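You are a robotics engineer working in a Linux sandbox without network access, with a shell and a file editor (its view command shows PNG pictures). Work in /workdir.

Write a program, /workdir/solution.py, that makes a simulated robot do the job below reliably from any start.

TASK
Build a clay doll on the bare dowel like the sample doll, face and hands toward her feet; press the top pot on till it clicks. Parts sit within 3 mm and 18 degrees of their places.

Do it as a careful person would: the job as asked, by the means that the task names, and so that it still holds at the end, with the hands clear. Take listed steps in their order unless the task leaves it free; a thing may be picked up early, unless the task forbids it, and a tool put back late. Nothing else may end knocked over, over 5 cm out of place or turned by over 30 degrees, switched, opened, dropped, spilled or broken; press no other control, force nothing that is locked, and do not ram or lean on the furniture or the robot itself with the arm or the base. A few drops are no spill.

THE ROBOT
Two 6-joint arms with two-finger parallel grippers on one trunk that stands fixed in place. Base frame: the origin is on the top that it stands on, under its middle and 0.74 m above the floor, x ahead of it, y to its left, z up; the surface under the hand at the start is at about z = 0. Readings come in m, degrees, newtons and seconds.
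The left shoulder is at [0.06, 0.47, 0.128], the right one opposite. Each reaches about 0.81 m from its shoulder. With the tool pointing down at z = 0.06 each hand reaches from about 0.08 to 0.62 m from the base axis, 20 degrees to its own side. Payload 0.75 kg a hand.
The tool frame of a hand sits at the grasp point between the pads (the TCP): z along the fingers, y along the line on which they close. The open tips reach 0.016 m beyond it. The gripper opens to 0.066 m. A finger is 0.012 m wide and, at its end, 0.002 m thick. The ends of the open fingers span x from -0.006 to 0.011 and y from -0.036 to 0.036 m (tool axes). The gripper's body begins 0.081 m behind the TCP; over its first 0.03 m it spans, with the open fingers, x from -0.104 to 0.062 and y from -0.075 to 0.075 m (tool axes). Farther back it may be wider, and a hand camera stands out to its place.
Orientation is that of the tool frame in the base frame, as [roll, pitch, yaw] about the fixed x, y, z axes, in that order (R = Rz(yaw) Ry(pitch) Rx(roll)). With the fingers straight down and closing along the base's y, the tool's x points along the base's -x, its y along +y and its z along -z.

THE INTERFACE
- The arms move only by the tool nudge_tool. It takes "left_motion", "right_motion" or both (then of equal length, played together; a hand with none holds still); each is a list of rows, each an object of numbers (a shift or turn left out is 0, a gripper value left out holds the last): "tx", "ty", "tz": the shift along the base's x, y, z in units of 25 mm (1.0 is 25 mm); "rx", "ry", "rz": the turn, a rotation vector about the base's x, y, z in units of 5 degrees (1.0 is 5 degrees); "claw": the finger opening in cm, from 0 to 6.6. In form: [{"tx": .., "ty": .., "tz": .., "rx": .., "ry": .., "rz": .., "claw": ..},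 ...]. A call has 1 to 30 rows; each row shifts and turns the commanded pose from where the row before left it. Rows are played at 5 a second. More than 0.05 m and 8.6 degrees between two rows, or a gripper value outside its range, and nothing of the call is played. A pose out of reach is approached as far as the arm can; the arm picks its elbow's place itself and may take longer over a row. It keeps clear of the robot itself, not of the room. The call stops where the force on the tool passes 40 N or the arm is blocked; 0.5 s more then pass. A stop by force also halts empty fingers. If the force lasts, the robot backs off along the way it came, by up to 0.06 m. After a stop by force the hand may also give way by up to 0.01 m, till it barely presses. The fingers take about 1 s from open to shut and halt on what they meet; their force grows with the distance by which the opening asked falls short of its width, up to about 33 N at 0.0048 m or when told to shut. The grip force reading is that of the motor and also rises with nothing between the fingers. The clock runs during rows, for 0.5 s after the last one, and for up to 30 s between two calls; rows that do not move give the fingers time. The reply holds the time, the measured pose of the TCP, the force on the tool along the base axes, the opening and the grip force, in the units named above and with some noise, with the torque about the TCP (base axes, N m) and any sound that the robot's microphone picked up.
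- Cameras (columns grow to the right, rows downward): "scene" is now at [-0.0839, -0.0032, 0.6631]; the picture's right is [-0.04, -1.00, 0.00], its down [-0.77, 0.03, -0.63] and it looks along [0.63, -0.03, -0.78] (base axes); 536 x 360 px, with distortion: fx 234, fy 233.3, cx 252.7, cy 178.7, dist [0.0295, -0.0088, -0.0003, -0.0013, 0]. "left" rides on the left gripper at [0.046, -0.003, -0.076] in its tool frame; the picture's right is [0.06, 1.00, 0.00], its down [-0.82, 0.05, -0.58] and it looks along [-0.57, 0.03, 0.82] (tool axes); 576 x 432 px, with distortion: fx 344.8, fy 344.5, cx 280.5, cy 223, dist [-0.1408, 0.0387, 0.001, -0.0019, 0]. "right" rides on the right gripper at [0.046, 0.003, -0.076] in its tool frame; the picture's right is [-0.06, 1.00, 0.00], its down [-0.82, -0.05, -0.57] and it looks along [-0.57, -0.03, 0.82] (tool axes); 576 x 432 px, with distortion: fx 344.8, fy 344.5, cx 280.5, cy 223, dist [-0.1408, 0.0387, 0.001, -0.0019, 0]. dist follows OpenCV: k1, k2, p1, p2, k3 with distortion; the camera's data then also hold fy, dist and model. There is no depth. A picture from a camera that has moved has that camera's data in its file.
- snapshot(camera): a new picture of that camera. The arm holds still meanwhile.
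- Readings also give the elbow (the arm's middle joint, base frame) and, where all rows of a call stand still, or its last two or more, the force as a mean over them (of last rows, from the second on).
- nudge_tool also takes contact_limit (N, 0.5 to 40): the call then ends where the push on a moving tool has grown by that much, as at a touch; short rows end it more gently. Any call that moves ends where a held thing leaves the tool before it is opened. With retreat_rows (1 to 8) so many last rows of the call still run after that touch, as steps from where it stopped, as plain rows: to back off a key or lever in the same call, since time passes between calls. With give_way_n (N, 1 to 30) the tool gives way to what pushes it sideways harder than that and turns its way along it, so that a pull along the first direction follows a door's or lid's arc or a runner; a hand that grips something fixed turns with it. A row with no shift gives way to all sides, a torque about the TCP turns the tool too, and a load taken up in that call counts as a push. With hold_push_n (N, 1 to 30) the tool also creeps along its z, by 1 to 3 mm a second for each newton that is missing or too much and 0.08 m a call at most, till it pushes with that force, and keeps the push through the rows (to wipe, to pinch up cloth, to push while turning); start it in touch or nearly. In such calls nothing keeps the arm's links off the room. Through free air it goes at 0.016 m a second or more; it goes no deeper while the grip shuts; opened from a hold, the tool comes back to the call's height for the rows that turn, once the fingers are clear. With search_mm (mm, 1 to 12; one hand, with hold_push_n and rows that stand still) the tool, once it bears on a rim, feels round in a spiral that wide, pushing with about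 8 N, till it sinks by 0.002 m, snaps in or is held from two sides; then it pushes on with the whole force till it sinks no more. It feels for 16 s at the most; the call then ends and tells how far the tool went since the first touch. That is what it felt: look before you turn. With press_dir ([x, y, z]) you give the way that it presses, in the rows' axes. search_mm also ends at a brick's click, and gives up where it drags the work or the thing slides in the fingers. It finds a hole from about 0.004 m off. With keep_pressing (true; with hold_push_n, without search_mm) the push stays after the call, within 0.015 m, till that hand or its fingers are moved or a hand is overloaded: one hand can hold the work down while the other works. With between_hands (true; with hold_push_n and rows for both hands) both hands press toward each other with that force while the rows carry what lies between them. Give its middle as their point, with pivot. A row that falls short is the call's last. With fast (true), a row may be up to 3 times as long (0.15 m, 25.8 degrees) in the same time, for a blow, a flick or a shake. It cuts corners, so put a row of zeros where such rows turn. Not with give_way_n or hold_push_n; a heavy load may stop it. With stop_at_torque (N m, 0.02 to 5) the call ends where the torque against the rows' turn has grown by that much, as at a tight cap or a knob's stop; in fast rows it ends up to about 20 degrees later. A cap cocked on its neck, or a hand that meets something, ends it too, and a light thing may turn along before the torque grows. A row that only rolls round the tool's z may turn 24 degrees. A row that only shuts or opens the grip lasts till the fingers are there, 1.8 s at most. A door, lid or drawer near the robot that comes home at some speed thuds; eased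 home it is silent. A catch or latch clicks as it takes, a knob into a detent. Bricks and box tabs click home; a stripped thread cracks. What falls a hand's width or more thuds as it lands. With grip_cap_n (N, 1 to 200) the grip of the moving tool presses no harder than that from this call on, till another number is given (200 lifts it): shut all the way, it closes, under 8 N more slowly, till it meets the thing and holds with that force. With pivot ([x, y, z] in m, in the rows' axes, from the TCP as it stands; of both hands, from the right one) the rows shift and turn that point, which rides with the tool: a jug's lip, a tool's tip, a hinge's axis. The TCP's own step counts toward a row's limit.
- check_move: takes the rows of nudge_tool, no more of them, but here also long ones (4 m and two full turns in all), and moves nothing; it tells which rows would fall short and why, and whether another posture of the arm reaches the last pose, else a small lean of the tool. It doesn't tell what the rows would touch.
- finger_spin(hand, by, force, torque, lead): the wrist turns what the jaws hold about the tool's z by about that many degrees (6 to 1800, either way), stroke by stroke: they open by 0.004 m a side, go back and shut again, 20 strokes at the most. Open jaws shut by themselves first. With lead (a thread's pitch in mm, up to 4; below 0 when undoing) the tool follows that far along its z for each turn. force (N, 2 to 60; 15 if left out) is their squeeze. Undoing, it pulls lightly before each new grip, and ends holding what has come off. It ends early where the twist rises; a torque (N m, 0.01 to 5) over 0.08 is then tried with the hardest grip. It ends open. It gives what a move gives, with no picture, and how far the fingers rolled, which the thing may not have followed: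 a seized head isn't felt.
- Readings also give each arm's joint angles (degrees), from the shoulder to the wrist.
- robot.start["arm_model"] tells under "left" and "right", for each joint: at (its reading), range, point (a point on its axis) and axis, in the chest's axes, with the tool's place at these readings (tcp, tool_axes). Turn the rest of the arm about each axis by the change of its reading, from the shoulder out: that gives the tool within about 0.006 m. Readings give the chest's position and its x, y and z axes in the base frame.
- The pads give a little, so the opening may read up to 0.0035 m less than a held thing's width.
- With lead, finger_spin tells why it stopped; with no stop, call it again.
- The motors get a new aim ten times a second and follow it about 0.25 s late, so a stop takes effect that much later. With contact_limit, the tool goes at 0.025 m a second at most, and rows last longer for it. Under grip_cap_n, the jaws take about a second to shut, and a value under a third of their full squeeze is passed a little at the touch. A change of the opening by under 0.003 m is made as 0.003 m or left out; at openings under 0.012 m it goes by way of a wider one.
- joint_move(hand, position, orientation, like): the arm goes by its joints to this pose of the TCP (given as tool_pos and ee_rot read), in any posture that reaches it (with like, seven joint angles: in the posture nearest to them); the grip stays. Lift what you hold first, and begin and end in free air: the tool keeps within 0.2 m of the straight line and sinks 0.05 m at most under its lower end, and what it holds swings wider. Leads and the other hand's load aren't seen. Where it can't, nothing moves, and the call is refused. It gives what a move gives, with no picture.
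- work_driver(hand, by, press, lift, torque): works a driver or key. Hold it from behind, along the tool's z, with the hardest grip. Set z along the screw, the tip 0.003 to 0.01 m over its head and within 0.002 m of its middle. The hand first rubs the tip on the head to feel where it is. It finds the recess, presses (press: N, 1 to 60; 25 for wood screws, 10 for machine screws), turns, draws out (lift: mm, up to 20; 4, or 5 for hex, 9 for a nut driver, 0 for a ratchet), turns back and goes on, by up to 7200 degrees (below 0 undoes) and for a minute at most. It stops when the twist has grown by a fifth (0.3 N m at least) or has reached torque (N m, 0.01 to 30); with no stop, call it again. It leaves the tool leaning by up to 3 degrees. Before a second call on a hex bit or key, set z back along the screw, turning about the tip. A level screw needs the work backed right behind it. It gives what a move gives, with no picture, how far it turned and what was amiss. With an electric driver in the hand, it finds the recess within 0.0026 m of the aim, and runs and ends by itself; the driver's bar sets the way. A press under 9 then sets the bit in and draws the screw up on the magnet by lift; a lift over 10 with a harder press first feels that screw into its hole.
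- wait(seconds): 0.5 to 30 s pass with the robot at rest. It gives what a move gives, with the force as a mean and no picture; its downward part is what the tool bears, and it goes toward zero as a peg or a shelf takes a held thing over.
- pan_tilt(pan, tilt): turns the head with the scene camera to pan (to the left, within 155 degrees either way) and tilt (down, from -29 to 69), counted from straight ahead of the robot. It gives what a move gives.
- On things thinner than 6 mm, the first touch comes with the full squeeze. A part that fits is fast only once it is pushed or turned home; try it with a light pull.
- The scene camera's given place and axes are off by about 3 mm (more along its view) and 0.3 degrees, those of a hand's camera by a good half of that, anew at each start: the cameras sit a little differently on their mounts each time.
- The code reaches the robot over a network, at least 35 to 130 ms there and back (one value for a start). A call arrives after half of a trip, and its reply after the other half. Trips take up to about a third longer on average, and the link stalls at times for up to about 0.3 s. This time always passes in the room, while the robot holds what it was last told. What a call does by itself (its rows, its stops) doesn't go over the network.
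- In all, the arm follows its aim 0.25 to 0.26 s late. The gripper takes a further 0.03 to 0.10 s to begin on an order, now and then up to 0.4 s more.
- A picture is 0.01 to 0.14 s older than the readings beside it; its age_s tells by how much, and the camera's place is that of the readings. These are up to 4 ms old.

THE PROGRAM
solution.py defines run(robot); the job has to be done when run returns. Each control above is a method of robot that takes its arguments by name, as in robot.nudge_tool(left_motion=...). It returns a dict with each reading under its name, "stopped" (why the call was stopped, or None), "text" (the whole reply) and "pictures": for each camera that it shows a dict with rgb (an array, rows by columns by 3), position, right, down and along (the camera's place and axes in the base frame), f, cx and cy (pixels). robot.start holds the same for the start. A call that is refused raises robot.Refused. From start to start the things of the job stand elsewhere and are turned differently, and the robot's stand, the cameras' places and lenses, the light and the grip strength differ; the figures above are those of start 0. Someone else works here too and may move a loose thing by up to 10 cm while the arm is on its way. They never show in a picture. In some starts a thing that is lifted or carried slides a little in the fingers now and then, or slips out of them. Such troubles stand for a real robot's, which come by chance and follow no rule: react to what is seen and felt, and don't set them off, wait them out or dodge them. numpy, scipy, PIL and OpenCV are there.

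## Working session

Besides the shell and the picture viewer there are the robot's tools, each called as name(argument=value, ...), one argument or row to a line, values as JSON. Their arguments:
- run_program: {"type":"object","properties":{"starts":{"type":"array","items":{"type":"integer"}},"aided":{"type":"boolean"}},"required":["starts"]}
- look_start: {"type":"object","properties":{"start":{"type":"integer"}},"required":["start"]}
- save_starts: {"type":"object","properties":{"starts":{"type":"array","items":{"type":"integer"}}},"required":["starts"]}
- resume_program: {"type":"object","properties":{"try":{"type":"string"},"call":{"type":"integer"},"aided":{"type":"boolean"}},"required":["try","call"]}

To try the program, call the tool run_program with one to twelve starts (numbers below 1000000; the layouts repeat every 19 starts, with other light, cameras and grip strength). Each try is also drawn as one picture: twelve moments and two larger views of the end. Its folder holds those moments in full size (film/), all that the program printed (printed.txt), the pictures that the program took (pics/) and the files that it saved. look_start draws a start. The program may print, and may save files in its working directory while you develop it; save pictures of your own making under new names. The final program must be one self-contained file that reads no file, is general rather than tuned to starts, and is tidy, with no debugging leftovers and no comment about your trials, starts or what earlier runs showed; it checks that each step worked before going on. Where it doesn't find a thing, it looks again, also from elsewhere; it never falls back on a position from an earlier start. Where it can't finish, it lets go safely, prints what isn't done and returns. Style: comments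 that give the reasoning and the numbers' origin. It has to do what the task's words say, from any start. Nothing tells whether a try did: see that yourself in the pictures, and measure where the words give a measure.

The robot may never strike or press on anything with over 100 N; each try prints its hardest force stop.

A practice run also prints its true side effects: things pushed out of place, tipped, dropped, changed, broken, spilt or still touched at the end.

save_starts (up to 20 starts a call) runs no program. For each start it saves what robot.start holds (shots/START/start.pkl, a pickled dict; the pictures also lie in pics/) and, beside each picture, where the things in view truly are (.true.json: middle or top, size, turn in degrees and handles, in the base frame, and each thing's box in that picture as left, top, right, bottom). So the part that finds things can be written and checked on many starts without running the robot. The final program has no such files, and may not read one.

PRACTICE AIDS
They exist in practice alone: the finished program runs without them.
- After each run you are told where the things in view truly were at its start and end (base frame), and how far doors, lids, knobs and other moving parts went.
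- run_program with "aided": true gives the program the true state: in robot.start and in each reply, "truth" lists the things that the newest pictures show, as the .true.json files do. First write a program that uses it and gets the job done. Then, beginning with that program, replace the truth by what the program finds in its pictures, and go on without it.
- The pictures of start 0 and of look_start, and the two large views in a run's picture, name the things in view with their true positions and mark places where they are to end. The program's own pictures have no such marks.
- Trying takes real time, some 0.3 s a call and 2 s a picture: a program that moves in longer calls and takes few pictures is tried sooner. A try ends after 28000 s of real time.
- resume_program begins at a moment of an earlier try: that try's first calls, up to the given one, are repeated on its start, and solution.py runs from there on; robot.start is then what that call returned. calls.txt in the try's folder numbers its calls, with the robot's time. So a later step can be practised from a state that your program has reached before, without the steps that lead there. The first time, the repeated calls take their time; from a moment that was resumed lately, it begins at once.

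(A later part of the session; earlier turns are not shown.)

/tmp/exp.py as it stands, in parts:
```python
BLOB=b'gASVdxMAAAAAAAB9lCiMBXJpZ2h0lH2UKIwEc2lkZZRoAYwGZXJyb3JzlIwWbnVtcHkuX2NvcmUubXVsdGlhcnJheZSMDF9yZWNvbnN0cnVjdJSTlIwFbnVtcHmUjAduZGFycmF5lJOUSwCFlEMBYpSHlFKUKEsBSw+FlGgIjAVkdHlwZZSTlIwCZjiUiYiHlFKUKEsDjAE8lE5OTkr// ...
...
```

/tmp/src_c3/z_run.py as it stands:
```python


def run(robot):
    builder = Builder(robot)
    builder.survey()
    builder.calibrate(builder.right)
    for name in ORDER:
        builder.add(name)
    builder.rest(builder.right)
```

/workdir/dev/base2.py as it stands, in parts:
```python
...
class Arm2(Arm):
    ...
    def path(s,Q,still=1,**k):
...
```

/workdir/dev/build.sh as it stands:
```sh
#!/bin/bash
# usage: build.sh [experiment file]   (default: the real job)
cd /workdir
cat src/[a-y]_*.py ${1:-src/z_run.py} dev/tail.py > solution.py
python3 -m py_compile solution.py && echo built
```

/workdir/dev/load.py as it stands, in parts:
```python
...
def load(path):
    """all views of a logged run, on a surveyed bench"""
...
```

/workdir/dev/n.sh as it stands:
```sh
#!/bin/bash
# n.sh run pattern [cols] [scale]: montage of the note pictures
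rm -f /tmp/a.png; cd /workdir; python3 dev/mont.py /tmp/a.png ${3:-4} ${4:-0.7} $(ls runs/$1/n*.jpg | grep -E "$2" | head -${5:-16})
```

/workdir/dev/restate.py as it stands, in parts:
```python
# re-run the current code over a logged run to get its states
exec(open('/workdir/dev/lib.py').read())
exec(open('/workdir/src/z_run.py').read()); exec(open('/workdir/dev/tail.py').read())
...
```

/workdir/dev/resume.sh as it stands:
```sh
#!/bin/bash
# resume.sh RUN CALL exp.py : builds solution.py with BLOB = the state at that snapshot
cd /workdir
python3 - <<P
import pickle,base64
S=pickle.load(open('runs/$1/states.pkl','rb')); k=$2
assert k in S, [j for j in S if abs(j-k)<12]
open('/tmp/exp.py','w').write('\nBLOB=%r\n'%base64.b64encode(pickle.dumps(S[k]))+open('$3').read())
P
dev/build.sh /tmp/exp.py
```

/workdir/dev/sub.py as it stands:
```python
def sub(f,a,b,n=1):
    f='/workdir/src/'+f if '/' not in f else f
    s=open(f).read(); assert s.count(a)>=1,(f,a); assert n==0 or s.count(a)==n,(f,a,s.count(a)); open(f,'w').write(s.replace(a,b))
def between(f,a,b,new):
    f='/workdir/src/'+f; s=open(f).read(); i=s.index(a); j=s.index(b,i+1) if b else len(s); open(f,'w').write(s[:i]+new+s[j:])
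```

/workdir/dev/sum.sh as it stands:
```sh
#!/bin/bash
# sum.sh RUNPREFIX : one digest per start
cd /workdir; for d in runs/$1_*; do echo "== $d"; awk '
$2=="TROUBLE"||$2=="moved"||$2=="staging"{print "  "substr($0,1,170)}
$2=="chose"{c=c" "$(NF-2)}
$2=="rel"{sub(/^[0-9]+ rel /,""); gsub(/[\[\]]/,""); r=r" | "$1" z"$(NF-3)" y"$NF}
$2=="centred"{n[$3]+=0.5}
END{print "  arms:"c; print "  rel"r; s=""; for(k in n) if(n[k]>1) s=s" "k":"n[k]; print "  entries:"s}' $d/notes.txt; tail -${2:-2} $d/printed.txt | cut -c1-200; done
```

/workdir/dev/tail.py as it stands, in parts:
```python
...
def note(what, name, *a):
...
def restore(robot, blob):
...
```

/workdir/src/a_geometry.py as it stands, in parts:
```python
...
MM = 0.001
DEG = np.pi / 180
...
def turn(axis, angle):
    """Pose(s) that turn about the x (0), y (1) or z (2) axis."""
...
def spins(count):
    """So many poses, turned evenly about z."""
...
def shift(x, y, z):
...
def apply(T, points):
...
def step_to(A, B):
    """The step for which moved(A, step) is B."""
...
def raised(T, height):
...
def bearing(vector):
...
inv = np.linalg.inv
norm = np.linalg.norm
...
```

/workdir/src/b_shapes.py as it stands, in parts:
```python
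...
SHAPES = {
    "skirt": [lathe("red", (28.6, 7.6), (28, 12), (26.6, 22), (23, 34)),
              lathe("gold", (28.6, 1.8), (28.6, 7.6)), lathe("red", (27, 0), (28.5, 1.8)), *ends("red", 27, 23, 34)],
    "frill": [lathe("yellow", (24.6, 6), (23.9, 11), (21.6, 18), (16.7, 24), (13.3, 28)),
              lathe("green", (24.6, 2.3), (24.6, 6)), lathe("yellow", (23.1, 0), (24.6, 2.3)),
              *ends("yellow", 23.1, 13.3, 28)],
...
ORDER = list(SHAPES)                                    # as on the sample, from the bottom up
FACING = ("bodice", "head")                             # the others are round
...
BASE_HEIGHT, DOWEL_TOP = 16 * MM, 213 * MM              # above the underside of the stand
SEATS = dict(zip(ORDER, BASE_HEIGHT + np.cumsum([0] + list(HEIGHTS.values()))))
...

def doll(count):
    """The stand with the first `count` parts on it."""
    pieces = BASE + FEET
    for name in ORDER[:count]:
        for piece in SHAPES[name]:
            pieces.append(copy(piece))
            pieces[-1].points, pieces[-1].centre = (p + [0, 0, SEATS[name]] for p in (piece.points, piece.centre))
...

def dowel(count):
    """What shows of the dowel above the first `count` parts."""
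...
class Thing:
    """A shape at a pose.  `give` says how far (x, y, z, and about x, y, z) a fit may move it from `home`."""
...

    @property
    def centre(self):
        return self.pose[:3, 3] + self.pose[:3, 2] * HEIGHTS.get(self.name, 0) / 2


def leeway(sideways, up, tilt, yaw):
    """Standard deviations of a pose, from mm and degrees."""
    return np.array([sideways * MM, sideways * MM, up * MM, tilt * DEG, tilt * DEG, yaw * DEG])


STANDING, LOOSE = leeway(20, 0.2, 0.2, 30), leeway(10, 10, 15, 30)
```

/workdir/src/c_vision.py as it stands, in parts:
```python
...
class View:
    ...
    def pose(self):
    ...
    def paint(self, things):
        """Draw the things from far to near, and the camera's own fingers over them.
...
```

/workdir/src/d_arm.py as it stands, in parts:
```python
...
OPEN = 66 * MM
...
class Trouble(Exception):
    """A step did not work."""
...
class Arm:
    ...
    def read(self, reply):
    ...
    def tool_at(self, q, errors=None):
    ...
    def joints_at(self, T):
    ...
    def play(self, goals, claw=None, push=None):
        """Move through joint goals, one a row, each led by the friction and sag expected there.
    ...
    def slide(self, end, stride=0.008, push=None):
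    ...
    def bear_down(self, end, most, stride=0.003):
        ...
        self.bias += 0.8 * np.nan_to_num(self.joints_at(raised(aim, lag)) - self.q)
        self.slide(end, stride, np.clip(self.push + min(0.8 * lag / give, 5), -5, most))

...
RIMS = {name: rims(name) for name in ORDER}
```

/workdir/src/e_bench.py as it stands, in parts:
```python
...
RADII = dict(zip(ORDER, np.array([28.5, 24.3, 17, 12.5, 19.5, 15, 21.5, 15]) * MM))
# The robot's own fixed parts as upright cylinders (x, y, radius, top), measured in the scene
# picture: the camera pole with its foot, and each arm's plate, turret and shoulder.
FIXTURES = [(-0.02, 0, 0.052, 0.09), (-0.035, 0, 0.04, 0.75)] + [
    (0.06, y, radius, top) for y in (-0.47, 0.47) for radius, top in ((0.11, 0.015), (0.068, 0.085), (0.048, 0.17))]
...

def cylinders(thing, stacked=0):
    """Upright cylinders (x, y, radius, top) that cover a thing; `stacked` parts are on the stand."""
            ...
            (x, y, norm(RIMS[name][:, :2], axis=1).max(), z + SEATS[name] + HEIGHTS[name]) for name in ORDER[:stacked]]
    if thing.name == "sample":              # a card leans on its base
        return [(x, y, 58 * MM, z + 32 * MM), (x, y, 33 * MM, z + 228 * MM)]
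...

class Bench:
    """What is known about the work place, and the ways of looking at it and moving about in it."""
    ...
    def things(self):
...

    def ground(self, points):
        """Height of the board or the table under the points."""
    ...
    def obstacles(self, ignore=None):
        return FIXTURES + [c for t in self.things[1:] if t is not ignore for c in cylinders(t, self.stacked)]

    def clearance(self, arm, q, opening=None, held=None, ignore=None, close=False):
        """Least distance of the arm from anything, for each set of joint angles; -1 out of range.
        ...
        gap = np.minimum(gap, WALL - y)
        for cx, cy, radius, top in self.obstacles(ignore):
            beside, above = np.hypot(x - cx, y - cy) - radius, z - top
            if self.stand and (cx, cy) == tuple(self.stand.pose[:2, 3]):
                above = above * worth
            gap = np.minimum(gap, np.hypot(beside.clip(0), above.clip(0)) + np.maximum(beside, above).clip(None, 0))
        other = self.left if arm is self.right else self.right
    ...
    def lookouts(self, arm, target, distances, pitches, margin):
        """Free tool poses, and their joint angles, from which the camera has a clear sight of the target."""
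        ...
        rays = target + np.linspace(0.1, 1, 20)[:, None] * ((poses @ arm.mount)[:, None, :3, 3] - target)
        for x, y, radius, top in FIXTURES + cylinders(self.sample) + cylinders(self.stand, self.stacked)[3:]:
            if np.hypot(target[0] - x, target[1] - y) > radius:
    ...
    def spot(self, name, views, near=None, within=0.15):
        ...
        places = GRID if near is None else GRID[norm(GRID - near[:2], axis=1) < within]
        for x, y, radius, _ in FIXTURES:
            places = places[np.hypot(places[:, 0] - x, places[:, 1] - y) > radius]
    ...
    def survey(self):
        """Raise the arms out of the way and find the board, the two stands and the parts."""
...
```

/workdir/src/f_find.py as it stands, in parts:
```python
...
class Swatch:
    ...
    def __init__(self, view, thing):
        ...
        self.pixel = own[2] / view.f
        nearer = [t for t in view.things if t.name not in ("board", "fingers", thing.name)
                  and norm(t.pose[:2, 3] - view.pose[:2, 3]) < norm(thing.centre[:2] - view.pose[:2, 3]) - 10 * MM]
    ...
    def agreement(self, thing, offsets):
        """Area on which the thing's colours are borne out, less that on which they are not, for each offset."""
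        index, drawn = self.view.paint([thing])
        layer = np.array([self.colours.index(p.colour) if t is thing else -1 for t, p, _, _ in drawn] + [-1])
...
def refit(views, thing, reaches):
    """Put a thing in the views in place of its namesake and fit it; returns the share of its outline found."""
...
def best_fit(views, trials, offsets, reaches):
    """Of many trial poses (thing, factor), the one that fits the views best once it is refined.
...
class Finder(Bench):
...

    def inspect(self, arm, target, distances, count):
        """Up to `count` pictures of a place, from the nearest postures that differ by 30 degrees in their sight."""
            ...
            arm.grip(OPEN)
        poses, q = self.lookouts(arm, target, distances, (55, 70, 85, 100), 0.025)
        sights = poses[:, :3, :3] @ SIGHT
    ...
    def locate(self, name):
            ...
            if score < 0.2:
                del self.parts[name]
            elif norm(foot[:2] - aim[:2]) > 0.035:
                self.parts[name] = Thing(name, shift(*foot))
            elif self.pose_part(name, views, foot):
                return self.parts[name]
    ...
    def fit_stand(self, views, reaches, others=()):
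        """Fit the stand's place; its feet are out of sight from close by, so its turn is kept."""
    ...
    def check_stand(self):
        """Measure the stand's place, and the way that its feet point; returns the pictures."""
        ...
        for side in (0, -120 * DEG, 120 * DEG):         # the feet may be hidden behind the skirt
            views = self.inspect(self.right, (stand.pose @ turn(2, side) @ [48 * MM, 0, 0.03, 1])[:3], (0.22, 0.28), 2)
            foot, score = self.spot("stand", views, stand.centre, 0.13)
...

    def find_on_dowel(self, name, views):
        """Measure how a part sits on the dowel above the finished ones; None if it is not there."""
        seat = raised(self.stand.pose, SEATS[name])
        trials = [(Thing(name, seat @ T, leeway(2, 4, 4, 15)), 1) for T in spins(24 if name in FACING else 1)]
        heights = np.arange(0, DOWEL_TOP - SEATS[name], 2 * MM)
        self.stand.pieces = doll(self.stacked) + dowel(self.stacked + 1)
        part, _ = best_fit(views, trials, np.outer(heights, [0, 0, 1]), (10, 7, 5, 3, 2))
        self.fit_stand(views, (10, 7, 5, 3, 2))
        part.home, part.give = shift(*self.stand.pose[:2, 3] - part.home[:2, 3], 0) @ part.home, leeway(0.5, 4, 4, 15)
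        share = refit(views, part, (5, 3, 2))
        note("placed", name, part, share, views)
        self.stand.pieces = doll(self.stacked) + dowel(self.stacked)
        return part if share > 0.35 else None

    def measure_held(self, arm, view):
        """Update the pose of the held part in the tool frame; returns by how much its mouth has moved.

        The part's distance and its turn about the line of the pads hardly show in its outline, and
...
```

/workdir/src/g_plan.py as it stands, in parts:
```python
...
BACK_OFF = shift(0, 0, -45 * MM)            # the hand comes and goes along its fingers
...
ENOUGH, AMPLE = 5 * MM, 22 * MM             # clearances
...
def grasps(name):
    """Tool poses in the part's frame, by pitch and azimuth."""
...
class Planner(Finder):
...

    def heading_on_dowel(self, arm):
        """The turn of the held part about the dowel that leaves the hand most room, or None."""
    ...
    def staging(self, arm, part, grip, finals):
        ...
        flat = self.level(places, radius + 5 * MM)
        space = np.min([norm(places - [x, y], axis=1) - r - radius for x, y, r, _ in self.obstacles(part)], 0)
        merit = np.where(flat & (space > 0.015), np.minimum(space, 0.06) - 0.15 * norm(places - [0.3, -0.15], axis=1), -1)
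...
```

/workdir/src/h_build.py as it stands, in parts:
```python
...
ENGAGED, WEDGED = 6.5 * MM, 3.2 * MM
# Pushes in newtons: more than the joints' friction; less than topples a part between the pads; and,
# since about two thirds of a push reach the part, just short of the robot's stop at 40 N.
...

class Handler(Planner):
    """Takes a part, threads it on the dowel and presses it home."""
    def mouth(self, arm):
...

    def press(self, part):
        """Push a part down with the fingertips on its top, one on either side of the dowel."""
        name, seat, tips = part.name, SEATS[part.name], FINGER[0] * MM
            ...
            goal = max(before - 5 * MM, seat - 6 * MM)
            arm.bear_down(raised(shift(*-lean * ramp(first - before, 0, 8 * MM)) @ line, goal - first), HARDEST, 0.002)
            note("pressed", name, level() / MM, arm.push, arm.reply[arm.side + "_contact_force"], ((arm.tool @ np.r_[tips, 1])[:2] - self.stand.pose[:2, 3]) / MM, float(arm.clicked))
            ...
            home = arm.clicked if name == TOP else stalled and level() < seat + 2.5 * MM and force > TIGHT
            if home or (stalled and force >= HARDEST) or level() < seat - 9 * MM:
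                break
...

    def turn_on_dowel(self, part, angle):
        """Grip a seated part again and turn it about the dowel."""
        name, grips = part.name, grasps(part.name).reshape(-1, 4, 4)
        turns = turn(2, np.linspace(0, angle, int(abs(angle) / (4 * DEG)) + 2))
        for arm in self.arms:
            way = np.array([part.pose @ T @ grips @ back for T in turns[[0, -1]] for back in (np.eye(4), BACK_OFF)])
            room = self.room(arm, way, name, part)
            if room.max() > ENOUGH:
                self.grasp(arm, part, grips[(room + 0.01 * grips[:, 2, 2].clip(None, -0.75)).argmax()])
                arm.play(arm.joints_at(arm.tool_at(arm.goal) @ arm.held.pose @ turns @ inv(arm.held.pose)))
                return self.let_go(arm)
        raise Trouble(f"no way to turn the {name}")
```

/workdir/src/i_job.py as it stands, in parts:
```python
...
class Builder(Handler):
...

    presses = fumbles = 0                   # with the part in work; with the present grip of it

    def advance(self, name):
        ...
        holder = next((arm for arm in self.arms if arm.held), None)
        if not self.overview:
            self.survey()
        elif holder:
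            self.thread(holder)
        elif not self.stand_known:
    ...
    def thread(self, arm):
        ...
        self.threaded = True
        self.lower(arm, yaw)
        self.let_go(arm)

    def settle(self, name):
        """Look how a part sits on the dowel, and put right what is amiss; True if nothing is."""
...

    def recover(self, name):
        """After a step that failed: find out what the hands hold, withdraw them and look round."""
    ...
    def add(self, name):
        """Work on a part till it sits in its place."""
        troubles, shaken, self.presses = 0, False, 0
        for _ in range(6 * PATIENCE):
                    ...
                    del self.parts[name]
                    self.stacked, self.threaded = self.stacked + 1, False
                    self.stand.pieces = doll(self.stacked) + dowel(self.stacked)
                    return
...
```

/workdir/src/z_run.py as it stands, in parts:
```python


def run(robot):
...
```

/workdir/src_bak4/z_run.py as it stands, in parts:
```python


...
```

```bash
cd /workdir && cat > dev/jolts.py <<'E'
import pickle,glob,sys
for p in sorted(sum((glob.glob(f'runs/{a}_*/log.pkl') for a in sys.argv[1:]),[])):
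    L=pickle.load(open(p,'rb')); last={}; out=[]
    for k,(n,a,d) in enumerate(L):
        T={t['name']:t for t in d.get('truth') or []}
        for nm,z in (('doll skirt',.042),('doll frill',.073),('doll bodice',.105),('doll necklace',.127),('doll head',.15),('doll stand',.115)):
            t=T.get(nm)
            if t and abs(t['centre'][2]-z)<.0015:
                if nm in last and k-last[nm][1]<30 and last[nm][2]>3 and abs((t['yaw']-last[nm][0]+180)%360-180)>4: out.append((k,nm[5:],int((t['yaw']-last[nm][0]+180)%360-180)))
                last[nm]=(t['yaw'],k,last.get(nm,(0,0,0))[2]+1)
    print(p.split('/')[1],out)
E
python3 dev/jolts.py 017 021 023
python3 - <<'E'
import sys; sys.path.insert(0,'/workdir/dev')
from sub import *
sub('b_shapes.py','''def doll(count):
    """The stand with the first `count` parts on it."""''','''def doll(count, without=None):
    """The stand with the first `count` parts on it."""''')
sub('b_shapes.py','''        for piece in SHAPES[name]:
            pieces.append(copy(piece))''','''        for piece in SHAPES[name] if name != without else []:
            pieces.append(copy(piece))''')
between('e_bench.py','def cylinders(thing','    if thing.name == "sample"','''def cylinders(thing):
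    """Upright cylinders (x, y, radius, top) that cover a thing; of the stand, without the parts on it."""
    x, y, z = thing.pose[:3, 3]
    if thing.name == "stand":
        feet = thing.pose @ [36 * MM, 0, 21 * MM, 1]
        return [(x, y, 45 * MM, z + BASE_HEIGHT), (*feet[:2], 13 * MM, feet[2]), (x, y, 3 * MM, z + DOWEL_TOP)]
''')
sub('e_bench.py','''    def ground(self, points):''','''    @property
    def stack(self):
        return [Thing(name, raised(self.stand.pose, SEATS[name])) for name in ORDER[:self.stacked]]

    def dress_stand(self, without=None):
        """Give the stand's shape the parts that are on it, but for one that is dealt with on its own."""
        self.stand.pieces = doll(self.stacked, without) + dowel(self.stacked + (without in ORDER[self.stacked:]))
        self.parts = {name: part for name, part in self.parts.items() if name not in ORDER[:self.stacked]}

    def ground(self, points):''')
sub('e_bench.py','''        return FIXTURES + [c for t in self.things[1:] if t is not ignore for c in cylinders(t, self.stacked)]''',
'''        things = [t for t in self.things[1:] + self.stack if not ignore or t.name != ignore.name]
        return FIXTURES + [c for thing in things for c in cylinders(thing)]''')
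sub('e_bench.py','''            if self.stand and (cx, cy) == tuple(self.stand.pose[:2, 3]):''','''            if self.stand and norm(self.stand.pose[:2, 3] - [cx, cy]) < 10 * MM:''')
sub('e_bench.py','''FIXTURES + cylinders(self.sample) + cylinders(self.stand, self.stacked)[3:]:''','''FIXTURES + [c for thing in [self.sample, *self.stack] for c in cylinders(thing)]:''')
between('f_find.py','        nearer = [t for t in view.things','        glare =','''        others = [t for t in view.things if t.name not in ("board", "fingers", thing.name)]
        ahead = [norm(thing.centre[:2] - view.pose[:2, 3]) - norm(t.pose[:2, 3] - view.pose[:2, 3]) for t in others]
        nearer = [t for t, by in zip(others, ahead) if by > 10 * MM]
        self.around = [t for t in others if t.name == "stand" and norm(t.pose[:2, 3] - thing.pose[:2, 3]) < 10 * MM]
''')
sub('f_find.py','index, drawn = self.view.paint([thing])','index, drawn = self.view.paint([thing] + self.around)')
between('f_find.py','    def find_on_dowel(self','    def measure_held','''    def find_on_dowel(self, name, views):
        """Measure how a part sits on the dowel; None if it is not there."""
        seat = raised(self.stand.pose, SEATS[name])
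        trials = [(Thing(name, seat @ T, leeway(2, 4, 4, 15)), 1) for T in spins(24 if name in FACING else 1)]
        heights = [0] if name in ORDER[:self.stacked] else np.arange(0, DOWEL_TOP - SEATS[name], 2 * MM)
        self.dress_stand(without=name)
        part, _ = best_fit(views, trials, np.outer(heights, [0, 0, 1]), (10, 7, 5, 3, 2))
        self.fit_stand(views, (10, 7, 5, 3, 2))
        part.home, part.give = shift(*self.stand.pose[:2, 3] - part.home[:2, 3], 0) @ part.home, leeway(0.5, 4, 4, 15)
        share = refit(views, part, (5, 3, 2))
        note("placed", name, part, share, views)
        self.dress_stand()
        for view in views:
            view.things = [t for t in view.things if t.name not in ORDER[:self.stacked]]
        return part if share > 0.35 else None

''')
sub('f_find.py','def inspect(self, arm, target, distances, count):','def inspect(self, arm, target, distances, count, pitches=(55, 70, 85, 100)):')
sub('f_find.py','self.lookouts(arm, target, distances, (55, 70, 85, 100), 0.025)','self.lookouts(arm, target, distances, pitches, 0.025)')
sub('f_find.py','''            views = self.inspect(self.right, (stand.pose @ turn(2, side) @ [48 * MM, 0, 0.03, 1])[:3], (0.22, 0.28), 2)''',
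'''            toes = stand.pose @ turn(2, side) @ [48 * MM, 0, 0.03, 1]
            views = self.inspect(self.right, toes[:3], (0.22, 0.28), 2, (50, 60))''')
sub('d_arm.py','''        self.slide(end, stride, np.clip(self.push''','''        if end[2, 3] > aim[2, 3] - MM:      # a tiny step may reverse a joint, and its friction with it
            end = aim
        self.slide(end, stride, np.clip(self.push''')
between('h_build.py','# Pushes in newtons','class Handler','''# Pushes in newtons: more than the joints' friction; less than topples the large pot between the pads;
# less than the grip holds; and, since some three quarters of a push reach the part, short of the stop at 40 N.
TIGHT, FIRM, GRIPPED, HARDEST = 7, 15, 33, 47


''')
sub('h_build.py','''    def press(self, part):
        """Push a part down with the fingertips on its top, one on either side of the dowel."""''','''    def snap_on(self, arm):
        """Press the top pot on till it clicks; it does so only when upright, and the grip keeps it so."""
        while not arm.clicked and arm.push < GRIPPED and self.mouth(arm)[2] > SEATS[TOP] - 3 * MM:
            arm.play([arm.goal] * 3, push=min(arm.push + 3, GRIPPED))
            note("snap", TOP, self.mouth(arm) / MM, arm.push, arm.reply[arm.side + "_contact_force"], float(arm.clicked))

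    def press(self, part, most):
        """Push a part down with the fingertips on its top, one on either side of the dowel."""''')
sub('h_build.py','goal - first), HARDEST, 0.002)','goal - first), most, 0.002)')
sub('h_build.py','force >= HARDEST','force >= most')
between('h_build.py','    def turn_on_dowel(self',None,'''    def turn_on_dowel(self, part, angle):
        """Grip a seated part again and turn it about the dowel."""
        name, grips = part.name, grasps(part.name).reshape(-1, 4, 4)
        turns = turn(2, np.linspace(0, angle, int(abs(angle) / (4 * DEG)) + 2))
        self.dress_stand(without=name)
        self.parts[name] = part
        for arm in self.arms:
            way = np.array([part.pose @ T @ grips @ back for T in turns[[0, -1]] for back in (np.eye(4), BACK_OFF)])
            room = self.room(arm, way, name, part)
            if room.max() > ENOUGH:         # a flat hand passes under the parts above most easily
                grip = grips[np.where(room > ENOUGH, room + 0.02 * grips[:, 2, 2], -1).argmax()]
                note("turning", name, arm.side, angle / DEG, np.arcsin(-grip[2, 2]) / DEG, room.max() / MM)
                self.grasp(arm, part, grip)
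                arm.play(arm.joints_at(arm.tool_at(arm.goal) @ arm.held.pose @ turns @ inv(arm.held.pose)))
                return self.let_go(arm)
        raise Trouble(f"no way to turn the {name}")
''')
sub('i_job.py','''        if not self.overview:
            self.survey()
        elif holder:''','''        if not self.overview:
            self.survey()
        self.dress_stand()
        if holder:''')
sub('i_job.py','''        self.lower(arm, yaw)
''','''        self.lower(arm, yaw)
        if arm.held.name == TOP:
            self.snap_on(arm)
''')
between('i_job.py','    def settle(self','    def recover','''    def misplacement(self, part):
        return step_to(raised(self.stand.pose, SEATS[part.name]), part.pose)

    def settle(self, name):
        """Look how the parts sit on the dowel, and put right what is amiss; True if nothing is."""
        facing = [each for each in ORDER[:self.stacked + 1] if each in FACING]
        views = self.check_stand() if facing else []
        middle = self.stand.pose[:3, 3] + [0, 0, np.clip(self.parts[name].centre[2], SEATS[name], DOWEL_TOP)]
        views += self.inspect(self.right, middle, (0.17, 0.23), 1 if views else 2, (45, 55, 70))
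        part = self.find_on_dowel(name, views) if views else None
        if part is None:
            self.threaded = False
            del self.parts[name]
            raise Trouble(f"the {name} is not on the dowel")
        self.parts[name] = part
        note("rel", name, self.misplacement(part) / np.repeat([MM, DEG], 3))
        # The parts turn freely, so any jolt of the stand may have spun one that sat well before.
        for each in facing:
            seen = part if each == name else self.find_on_dowel(each, views)
            if seen is None:
                raise Trouble(f"the {each} could not be made out")
            height, yaw = self.misplacement(seen)[[2, 5]]
            note("yaw", each, yaw / DEG)
            if abs(yaw) > TOO_TURNED and height < 2 * TOO_HIGH:
                self.turn_on_dowel(seen, -np.clip(yaw, -50 * DEG, 50 * DEG))
                return False
        unpressed = not (self.right.clicked or self.left.clicked) if name == TOP else name == SNUG and not self.presses
        if not unpressed and self.misplacement(part)[2] < TOO_HIGH + min(self.presses, 1) * MM:
            return True
        if self.presses == 4:
            raise GiveUp(f"the {name} did not " + ("click" if unpressed else "go all the way down"))
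        self.presses += 1
        self.press(part, min(GRIPPED + 5 * self.presses, HARDEST) if name == TOP else HARDEST)
        return False

''')
sub('i_job.py','''                    del self.parts[name]
                    self.stacked, self.threaded = self.stacked + 1, False
                    self.stand.pieces = doll(self.stacked) + dowel(self.stacked)
''','''                    self.stacked, self.threaded = self.stacked + 1, False
''')
E
cat > dev/exp6.py <<'E'

def run(robot):
    b = restore(robot, BLOB); b.presses = 1; b.threaded = True
    name = ORDER[b.stacked]
    for _ in range(8):
        if b.advance(name): break
    b.withdraw()
E
tail -3 runs/023_start16/notes.txt | cut -c1-100; dev/resume.sh 023_start16 500 dev/exp6.py
```

```text
017_start15 []
017_start16 []
017_start3 [(324, 'necklace', -6), (324, 'head', -12)]
017_start9 []
021_start15 []
021_start16 []
021_start3 []
021_start9 []
023_start15 []
023_start16 [(211, 'frill', -10), (211, 'bodice', -67)]
023_start3 []
023_start9 []
500 placed small pot 0.82 [183.4 30.2 210.4] tilt 0.6 yaw 11 moved [-0.1 0.2 -0.7 0.4 -0.5 15.2] TRU
500 rel small pot [-0.1 0.2 1.4 0.4 -0.5 15.2]
501 stock  [2.8 1.1 3.7 -0.1 -0.2 0.0]
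built
```

resume_program(
  try="023_start16",
  call=500,
  aided=true,
)

```text
start 16: the program ran to its end; ended at 734 s after 6 calls; force stops 0; side effects: none; picture: runs/024_start16/film.png
truly, at the start (base frame, m): doll skirt middle [0.18, -0.15, 0.026], turned 90.0 degrees; doll frill middle [0.326, -0.085, 0.022], turned -158.0 degrees; doll bodice middle [0.365, -0.289, 0.018], turned -59.0 degrees; doll necklace middle [0.305, 0.062, 0.014], turned 78.0 degrees; doll head middle [0.143, 0.136, 0.027], turned 14.0 degrees; pot pad middle [0.066, -0.228, 0.005], turned -164.0 degrees; large water pot middle [0.18, -0.07, 0.025], turned 90.0 degrees; small water pot middle [0.379, -0.188, 0.013], turned -22.0 degrees; doll stand middle [0.185, 0.03, 0.115], turned 90.0 degrees; narrow project board middle [0.225, 0.03, 0.005], turned 90.0 degrees; sample doll middle [0.187, 0.265, 0.122], turned 90.0 degrees
truly, at the end (base frame, m): doll skirt middle [0.184, 0.035, 0.042], turned -126.0 degrees; doll frill middle [0.184, 0.034, 0.073], turned -75.0 degrees; doll bodice middle [0.187, 0.028, 0.105], turned 25.0 degrees; doll necklace middle [0.184, 0.035, 0.127], turned 73.0 degrees; doll head middle [0.178, 0.035, 0.15], turned 86.0 degrees; pot pad middle [0.184, 0.035, 0.172], turned 96.0 degrees; large water pot middle [0.184, 0.034, 0.193], turned 159.0 degrees; small water pot middle [0.184, 0.034, 0.222], turned -82.0 degrees; doll stand middle [0.184, 0.034, 0.115], turned 85.0 degrees; narrow project board middle [0.225, 0.03, 0.005], turned 90.0 degrees; sample doll middle [0.188, 0.265, 0.122], turned 90.0 degrees
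", line 1721, in advance
    return self.settle(name)
           ~~~~~~~~~~~^^^^^^
  File "solution.py", line 1766, in settle
    self.turn_on_dowel(seen, -np.clip(yaw, -50 * DEG, 50 * DEG))
    ~~~~~~~~~~~~~~~~~~^^^^^^^^^^^^^^^^^^^^^^^^^^^^^^^^^^^^^^^^^^
  File "solution.py", line 1696, in turn_on_dowel
    raise Trouble(f"no way to turn the {name}")
<run_path>.Trouble: no way to turn the bodice

calls 7 cpu 3
```

```bash
cd /workdir && cat runs/024_start16/notes.txt | cut -c1-170; dev/n.sh 024_start16 "placed_bodice|feet" 3 0.8; cat > dev/st.py <<'E'
exec(open('/workdir/dev/lib.py').read())
exec(open('/workdir/src/z_run.py').read()); exec(open('/workdir/dev/tail.py').read())
def note(*a): print(*a)
import base64,types
def state(run,k):
    S=pickle.load(open(f'runs/{run}/states.pkl','rb'))
    return restore(types.SimpleNamespace(start=None),base64.b64encode(pickle.dumps(S[k if k>=0 else sorted(S)[k]])))
E
python3 - <<'E'
exec(open('dev/st.py').read())
b=state('024_start16',-1); part=Thing('bodice',raised(b.stand.pose,SEATS['bodice'])@turn(2,-60*DEG))
g=grasps('bodice')
for arm in b.arms:
  for a in (0,50):
    for back in (np.eye(4),BACK_OFF): print(arm.side,a,(b.clearance(arm,arm.joints_at(part.pose@turn(2,a*DEG)@g[:6]@back),OPEN,ignore=part,close=True)/MM).round().astype(int).T.tolist())
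print(np.array(b.obstacles(part))[8:]/MM)
E
```

```text
1 stock  [2.3 0.6 4.3 0.0 -0.0 0.0]
3 stock  [3.4 -0.0 0.9 -0.3 0.1 0.2]
4 feet stand 0.99 [184.2 29.0 9.6] tilt 0.0 yaw -5 moved [-0.0 -0.0 -0.0 0.0 0.0 7.3] TRUE [184.0 34.0 115.0] tilt 0 yaw -5
5 stock  [3.7 1.1 1.2 -0.4 -0.1 0.1]
6 placed small pot 0.86 [183.4 29.5 210.7] tilt 0.4 yaw -11 moved [-0.5 0.3 -2.9 0.4 0.2 -6.5] TRUE [184.0 34.0 222.0] tilt 0 yaw -172
6 rel small pot [-0.5 0.3 1.0 0.4 0.2 -6.5]
6 placed bodice 0.88 [184.1 28.9 87.2] tilt 1.4 yaw -65 moved [0.1 -0.3 -0.5 -1.2 -0.5 -0.8] TRUE [187.0 28.0 105.0] tilt 0 yaw -65
6 yaw bodice -60.83
right 0 [[2, 2, 2, 2, 1, -1], [-1000, -1000, -1000, -1000, -1000, -1000], [-1000, -1000, -1000, -1000, -1000, -1000], [0, 0, 0, 0, 0, 0]]
right 0 [[14, 14, 13, 12, 10, 9], [-1000, -1000, -1000, -1000, -1000, -1000], [-1000, -1000, -1000, -1000, -1000, -1000], [-7, -6, -5, -3, 2, 2]]
right 50 [[6, 6, 6, 6, 5, -1], [-1000, -1000, -1000, -1000, -1000, -1000], [-21, -17, -11, -6, 3, -2], [-1000, -1000, -1000, -1000, -4, -4]]
right 50 [[20, 19, 18, 17, 16, 14], [-1000, -1000, -1000, -1000, -1000, -1000], [-47, -43, -38, -33, -24, -10], [-1000, -1000, -1000, -1000, 3, 2]]
left 0 [[-1000, -1000, -1000, -1000, -1000, -1000], [-1, -1, -1, -1, -1, -1], [2, -1000, -1000, -1000, 2, -3], [-11, -6, 0, 0, 0, 0]]
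left 0 [[-1000, -1000, -1000, -1000, -1000, -1000], [15, 14, 13, 12, 11, 9], [11, 10, 9, 8, 7, 6], [-41, -36, -30, -23, -12, 2]]
left 50 [[-1000, -1000, 6, 6, 5, -1], [-13, -5, -4, -4, -4, -4], [7, 7, 6, 6, 3, -2], [-1000, -1000, -1000, -1000, -1000, -1000]]
left 50 [[-1000, -1000, -1000, -1000, -1000, -1000], [-7, 0, 8, 7, 5, 4], [3, 3, 3, 5, 8, 8], [-1000, -1000, -1000, -1000, -1000, -1000]]
[[184.21  29.02  45.    25.6 ]
 [220.1   26.12  13.    30.6 ]
 [184.21  29.02   3.   222.6 ]
 [184.31 259.68  58.    41.24]
 [184.31 259.68  33.   237.24]
 [183.66  31.17  14.7  236.32]
 [184.21  29.02  28.6   59.6 ]
 [184.21  29.02  24.6   87.6 ]
 [184.21  29.02  13.6  132.6 ]
 [178.03  29.02  25.94 165.69]
 [184.21  29.02  14.9  177.6 ]
 [184.21  29.02  21.2  209.6 ]]
```

View /tmp/a.png

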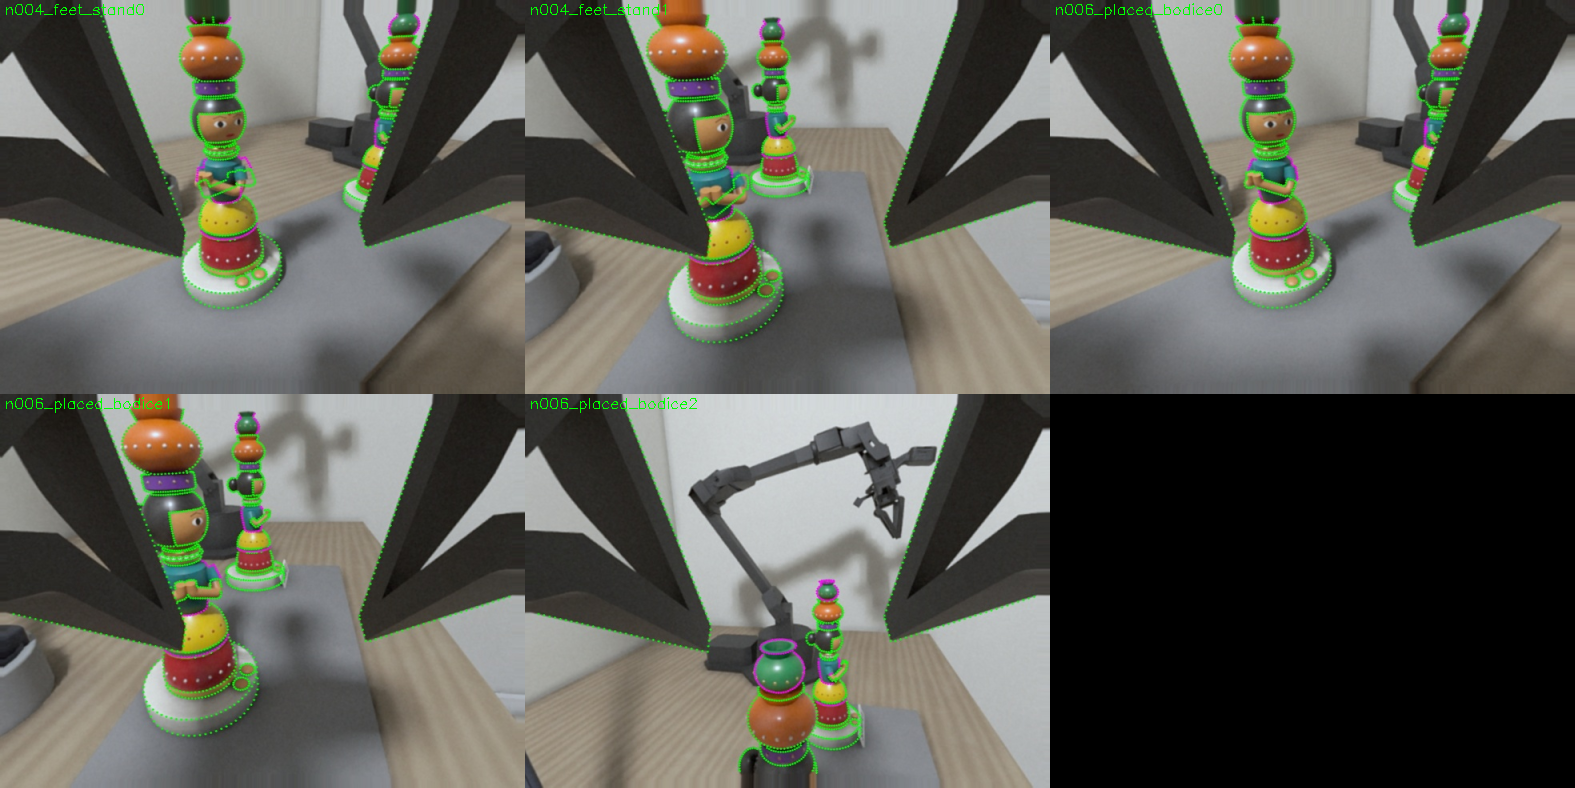

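```bash
cd /workdir && python3 - <<'E'
import sys; sys.path.insert(0,'/workdir/dev')
from sub import *
between('e_bench.py',"# The robot's own fixed",'WALL =','''# The robot's own fixed parts as upright cylinders (x, y, radius, bottom, top), measured in the scene
# picture: the camera pole with its foot, and each arm's plate, turret and shoulder.
FIXTURES = [(-0.02, 0, 0.052, 0, 0.09), (-0.035, 0, 0.04, 0, 0.75)] + [
    (0.06, y, radius, 0, top) for y in (-0.47, 0.47) for radius, top in ((0.11, 0.015), (0.068, 0.085), (0.048, 0.17))]
''')
between('e_bench.py','def cylinders(thing','class Bench','''def cylinders(thing):
    """Upright cylinders that cover a thing; of the stand, without the parts on it."""
    x, y, z = thing.pose[:3, 3]
    if thing.name == "stand":
        feet = thing.pose @ [36 * MM, 0, 21 * MM, 1]
        return [(x, y, 45 * MM, 0, z + BASE_HEIGHT), (*feet[:2], 13 * MM, 0, feet[2]), (x, y, 3 * MM, 0, z + DOWEL_TOP)]
    if thing.name == "sample":              # a card leans on its base
        return [(x, y, 58 * MM, 0, z + 32 * MM), (x, y, 33 * MM, 0, z + 228 * MM)]
    points = apply(thing.pose, RIMS[thing.name])
    low, high = points.min(0), points.max(0)
    middle = (low + high)[:2] / 2
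    return [(*middle, norm(points[:, :2] - middle, axis=1).max(), low[2], high[2])]


''')
sub('e_bench.py','''        for cx, cy, radius, top in self.obstacles(ignore):
            beside, above = np.hypot(x - cx, y - cy) - radius, z - top
            if self.stand and norm(self.stand.pose[:2, 3] - [cx, cy]) < 10 * MM:
                above = above * worth
''','''        for cx, cy, radius, bottom, top in self.obstacles(ignore):
            on_stand = self.stand and norm(self.stand.pose[:2, 3] - [cx, cy]) < 10 * MM
            beside, above = np.hypot(x - cx, y - cy) - radius, np.maximum((z - top) * (worth if on_stand else 1), bottom - z)
''')
sub('e_bench.py','for x, y, radius, top in FIXTURES +','for x, y, radius, _, top in FIXTURES +')
sub('e_bench.py','for x, y, radius, _ in FIXTURES','for x, y, radius, _, _ in FIXTURES')
sub('g_plan.py','for x, y, r, _ in','for x, y, r, _, _ in')
between('h_build.py','    def turn_on_dowel(self',None,'''    def turn_on_dowel(self, part, angle):
        """Grip a seated part again and turn it about the dowel, as far towards `angle` as there is room."""
        self.dress_stand(without=part.name)
        self.parts[part.name] = part
        arm, grip, turns = self.turning_grip(part, angle)
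        note("turning", part.name, arm.side, bearing(turns[-1][:, 0]) / DEG, np.arcsin(-grip[2, 2]) / DEG)
        self.grasp(arm, part, grip)
        arm.play(arm.joints_at(arm.tool_at(arm.goal) @ arm.held.pose @ turns @ inv(arm.held.pose)))
        self.let_go(arm)
''')
sub('g_plan.py','''    def heading_on_dowel(self''','''    def turning_grip(self, part, angle):
        """An arm, its grasp of a seated part, and the steps in which it can turn that by `angle` or some of it."""
        grips = grasps(part.name).reshape(-1, 4, 4)
        for share in (1, 0.6, 0.3):
            turns = turn(2, np.linspace(0, share * angle, int(abs(share * angle) / (4 * DEG)) + 2))
            way = np.array([part.pose @ T @ grips @ back for T in turns[[0, -1]] for back in (np.eye(4), BACK_OFF)])
            for arm in self.arms:
                room = self.room(arm, way, part.name, part)
                if room.max() > 0.6 * ENOUGH:
                    return arm, grips[room.argmax()], turns
        raise Trouble(f"no way to turn the {part.name}")

    def heading_on_dowel(self''')
sub('i_job.py','self.turn_on_dowel(seen, -np.clip(yaw, -50 * DEG, 50 * DEG))','self.turn_on_dowel(seen, -yaw)')
E
python3 - <<'E'
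exec(open('dev/st.py').read())
for run in ('023_start16','023_start3','023_start9'):
  b=state(run,-1)
  for name in FACING:
    o=[]
    for a in range(-180,180,30):
      part=Thing(name,raised(b.stand.pose,SEATS[name])@turn(2,a*DEG))
      try: arm,g,t=b.turning_grip(part,-a*DEG or .2); o.append('%d:%s%d/%d'%(a,arm.side[0],np.arcsin(-g[2,2])/DEG,bearing(t[-1][:,0])/DEG))
      except Trouble: o.append('%d:X'%a)
    print(run,name,*o)
E
dev/resume.sh 023_start16 500 dev/exp6.py
```

```text
023_start16 bodice -180:r45/54 -150:l31/90 -120:r45/119 -90:r45/90 -60:r45/59 -30:r45/29 0:l40/11 30:l40/-29 60:l38/-59 90:r45/-54 120:r31/-71 150:l40/-150
023_start16 head -180:r59/180 -150:r59/150 -120:r31/119 -90:r31/90 -60:r31/59 -30:r31/29 0:r31/11 30:r31/-29 60:r31/-59 90:r31/-90 120:r31/-119 150:r59/-150
023_start3 bodice -180:r40/180 -150:r40/150 -120:l40/119 -90:r40/90 -60:r40/59 -30:r40/29 0:r40/11 30:r40/-29 60:r31/-35 90:r40/-90 120:r40/-119 150:r40/-150
023_start3 head -180:r40/180 -150:r35/150 -120:r31/119 -90:r31/90 -60:r31/59 -30:r31/29 0:r31/11 30:r31/-29 60:r31/-59 90:r31/-90 120:r31/-119 150:r35/-150
023_start9 bodice -180:r31/108 -150:l35/150 -120:l38/119 -90:r31/54 -60:r31/35 -30:l31/29 0:r31/11 30:r31/-29 60:r45/-59 90:r31/-90 120:r31/-119 150:r31/-150
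023_start9 head -180:r31/108 -150:r31/150 -120:r31/119 -90:r38/90 -60:r31/59 -30:r31/29 0:r31/11 30:r31/-29 60:r31/-59 90:r31/-90 120:r31/-119 150:r31/-150
built
```

resume_program(
  try="023_start16",
  call=500,
  aided=true,
)

```text
start 16: the program ran to its end; ended at 826 s after 65 calls; force stops 0; side effects: none; picture: runs/025_start16/film.png
truly, at the start (base frame, m): doll skirt middle [0.18, -0.15, 0.026], turned 90.0 degrees; doll frill middle [0.326, -0.085, 0.022], turned -158.0 degrees; doll bodice middle [0.365, -0.289, 0.018], turned -59.0 degrees; doll necklace middle [0.305, 0.062, 0.014], turned 78.0 degrees; doll head middle [0.143, 0.136, 0.027], turned 14.0 degrees; pot pad middle [0.066, -0.228, 0.005], turned -164.0 degrees; large water pot middle [0.18, -0.07, 0.025], turned 90.0 degrees; small water pot middle [0.379, -0.188, 0.013], turned -22.0 degrees; doll stand middle [0.185, 0.03, 0.115], turned 90.0 degrees; narrow project board middle [0.225, 0.03, 0.005], turned 90.0 degrees; sample doll middle [0.187, 0.265, 0.122], turned 90.0 degrees
truly, at the end (base frame, m): doll skirt middle [0.188, 0.037, 0.042], turned -114.0 degrees; doll frill middle [0.188, 0.037, 0.073], turned -64.0 degrees; doll bodice middle [0.195, 0.035, 0.105], turned 81.0 degrees; doll head middle [0.184, 0.032, 0.15], turned 137.0 degrees; pot pad middle [0.188, 0.037, 0.172], turned 127.0 degrees; large water pot middle [0.188, 0.037, 0.193], turned 171.0 degrees; small water pot middle [0.188, 0.037, 0.222], turned -71.0 degrees; doll stand middle [0.188, 0.037, 0.115], turned 97.0 degrees; narrow project board middle [0.225, 0.03, 0.005], turned 90.0 degrees; sample doll middle [0.188, 0.265, 0.122], turned 90.0 degrees
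", line 1771, in settle
    self.turn_on_dowel(seen, -yaw)
    ~~~~~~~~~~~~~~~~~~^^^^^^^^^^^^
  File "solution.py", line 1697, in turn_on_dowel
    arm, grip, turns = self.turning_grip(part, angle)
                       ~~~~~~~~~~~~~~~~~^^^^^^^^^^^^^
  File "solution.py", line 1423, in turning_grip
    raise Trouble(f"no way to turn the {part.name}")
<run_path>.Trouble: no way to turn the bodice

calls 66 cpu 14
```

```bash
cd /workdir && grep -v stock runs/025_start16/notes.txt | grep -v "small pot"| cut -c1-170; python3 dev/jolts.py 025
```

```text
4 feet stand 1.00 [184.1 29.1 9.6] tilt 0.0 yaw -5 moved [-0.0 0.0 0.0 0.0 0.0 -0.8] TRUE [184.0 34.0 115.0] tilt 0 yaw -5
6 placed bodice 0.90 [184.0 29.0 87.1] tilt 1.4 yaw -65 moved [0.0 -0.2 -0.5 -1.3 -0.4 -0.6] TRUE [187.0 28.0 105.0] tilt 0 yaw -65
6 yaw bodice -60.58
6 turning bodice right 36.35 32.00
9 near bodice 0.75 [184.8 28.5 87.2] tilt 1.3 yaw -65 moved [0.8 -0.4 0.1 0.2 -0.3 0.3] TRUE [187.0 28.0 105.0] tilt 0 yaw -65
11 near bodice 0.73 [184.6 27.6 87.6] tilt 0.7 yaw -65 moved [0.6 -1.3 0.4 0.7 0.2 0.4] TRUE [187.0 28.0 105.0] tilt 0 yaw -65
14 at bodice [0.1 -0.3 -0.6 0.2 -0.0 -0.0]
15 gripped bodice 45.90
23 feet stand 0.97 [184.1 29.6 9.2] tilt 0.0 yaw -3 moved [0.0 -0.1 -0.2 0.0 0.0 1.7] TRUE [184.0 35.0 115.0] tilt 0 yaw -3
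25 placed bodice 0.90 [184.2 29.4 87.0] tilt 1.3 yaw -28 moved [0.2 -0.2 -0.3 -1.1 -0.7 19.8] TRUE [190.0 31.0 105.0] tilt 0 yaw -29
25 yaw bodice -25.22
25 turning bodice right 15.13 32.00
28 near bodice 0.74 [185.9 28.8 87.8] tilt 1.0 yaw -29 moved [1.7 -0.5 0.8 0.1 0.3 -0.4] TRUE [190.0 31.0 105.0] tilt 0 yaw -29
30 near bodice 0.79 [184.6 29.6 86.7] tilt 1.4 yaw -29 moved [0.4 0.3 -0.3 0.2 -0.3 -0.4] TRUE [190.0 31.0 105.0] tilt 0 yaw -29
34 at bodice [-0.1 0.1 -0.1 0.2 -0.1 -0.1]
35 gripped bodice 44.30
43 feet stand 0.97 [185.1 30.8 9.3] tilt 0.0 yaw 2 moved [0.1 -0.1 -0.2 0.0 0.0 5.2] TRUE [185.0 36.0 115.0] tilt 0 yaw 2
45 placed bodice 0.84 [185.5 30.7 87.1] tilt 1.5 yaw -14 moved [0.6 -0.0 -0.3 -0.7 -1.4 -1.3] TRUE [192.0 34.0 105.0] tilt 0 yaw -14
45 yaw bodice -16.26
45 turning bodice right 4.88 32.00
48 near bodice 0.73 [187.0 30.4 87.4] tilt 1.5 yaw -14 moved [1.5 -0.3 0.3 0.0 0.0 0.6] TRUE [192.0 34.0 105.0] tilt 0 yaw -14
50 near bodice 0.78 [186.2 30.6 87.0] tilt 1.4 yaw -14 moved [0.6 -0.2 -0.1 0.0 0.2 0.6] TRUE [192.0 34.0 105.0] tilt 0 yaw -14
54 at bodice [-1.3 -0.2 -0.0 0.2 -0.3 -0.2]
55 gripped bodice 44.60
63 feet stand 0.98 [187.8 31.7 9.3] tilt 0.0 yaw 7 moved [0.1 -0.1 -0.2 0.0 0.0 4.8] TRUE [188.0 37.0 115.0] tilt 0 yaw 7
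65 placed bodice 0.84 [188.0 31.6 87.1] tilt 1.0 yaw -10 moved [0.3 -0.1 -0.2 -0.3 -0.9 -16.5] TRUE [195.0 35.0 105.0] tilt 0 yaw -9
65 yaw bodice -16.50
025_start16 [(16, 'bodice', 36), (16, 'necklace', 35), (16, 'head', 31), (36, 'skirt', 5), (36, 'frill', 5), (36, 'bodice', 15), (36, 'necklace', 15), (36, 'head', 15), (36, 'stand', 5), (56, 'skirt', 5), (56, 'frill', 5), (56, 'bodice', 5), (56, 'necklace', 5), (56, 'head', 5), (56, 'stand', 5)]
```

```bash
cd /workdir && python3 - <<'E'
import sys; sys.path.insert(0,'/workdir/dev')
from sub import *
sub('g_plan.py','''                if room.max() > 0.6 * ENOUGH:
                    return arm, grips''','''                if room.max() > MM:         # the parts above are slimmer than their cylinders
                    return arm, grips''')
sub('i_job.py','presses = fumbles = 0                   # with the part in work; with the present grip of it','presses = turns = fumbles = 0           # corrections for the part in work; troubles with the present grip of it')
sub('i_job.py','''            if abs(yaw) > TOO_TURNED and height < 2 * TOO_HIGH:
''','''            if abs(yaw) > TOO_TURNED + min(self.turns, 5) * DEG and height < 2 * TOO_HIGH:
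                self.turns += 1
''')
sub('i_job.py','troubles, shaken, self.presses = 0, False, 0','troubles, shaken, self.presses, self.turns = 0, False, 0, 0')
E
dev/build.sh; sed -i 's/^\$2=="TROUBLE"||/$2=="turning"||$2=="TROUBLE"||/' dev/sum.sh
```

```text
built
```

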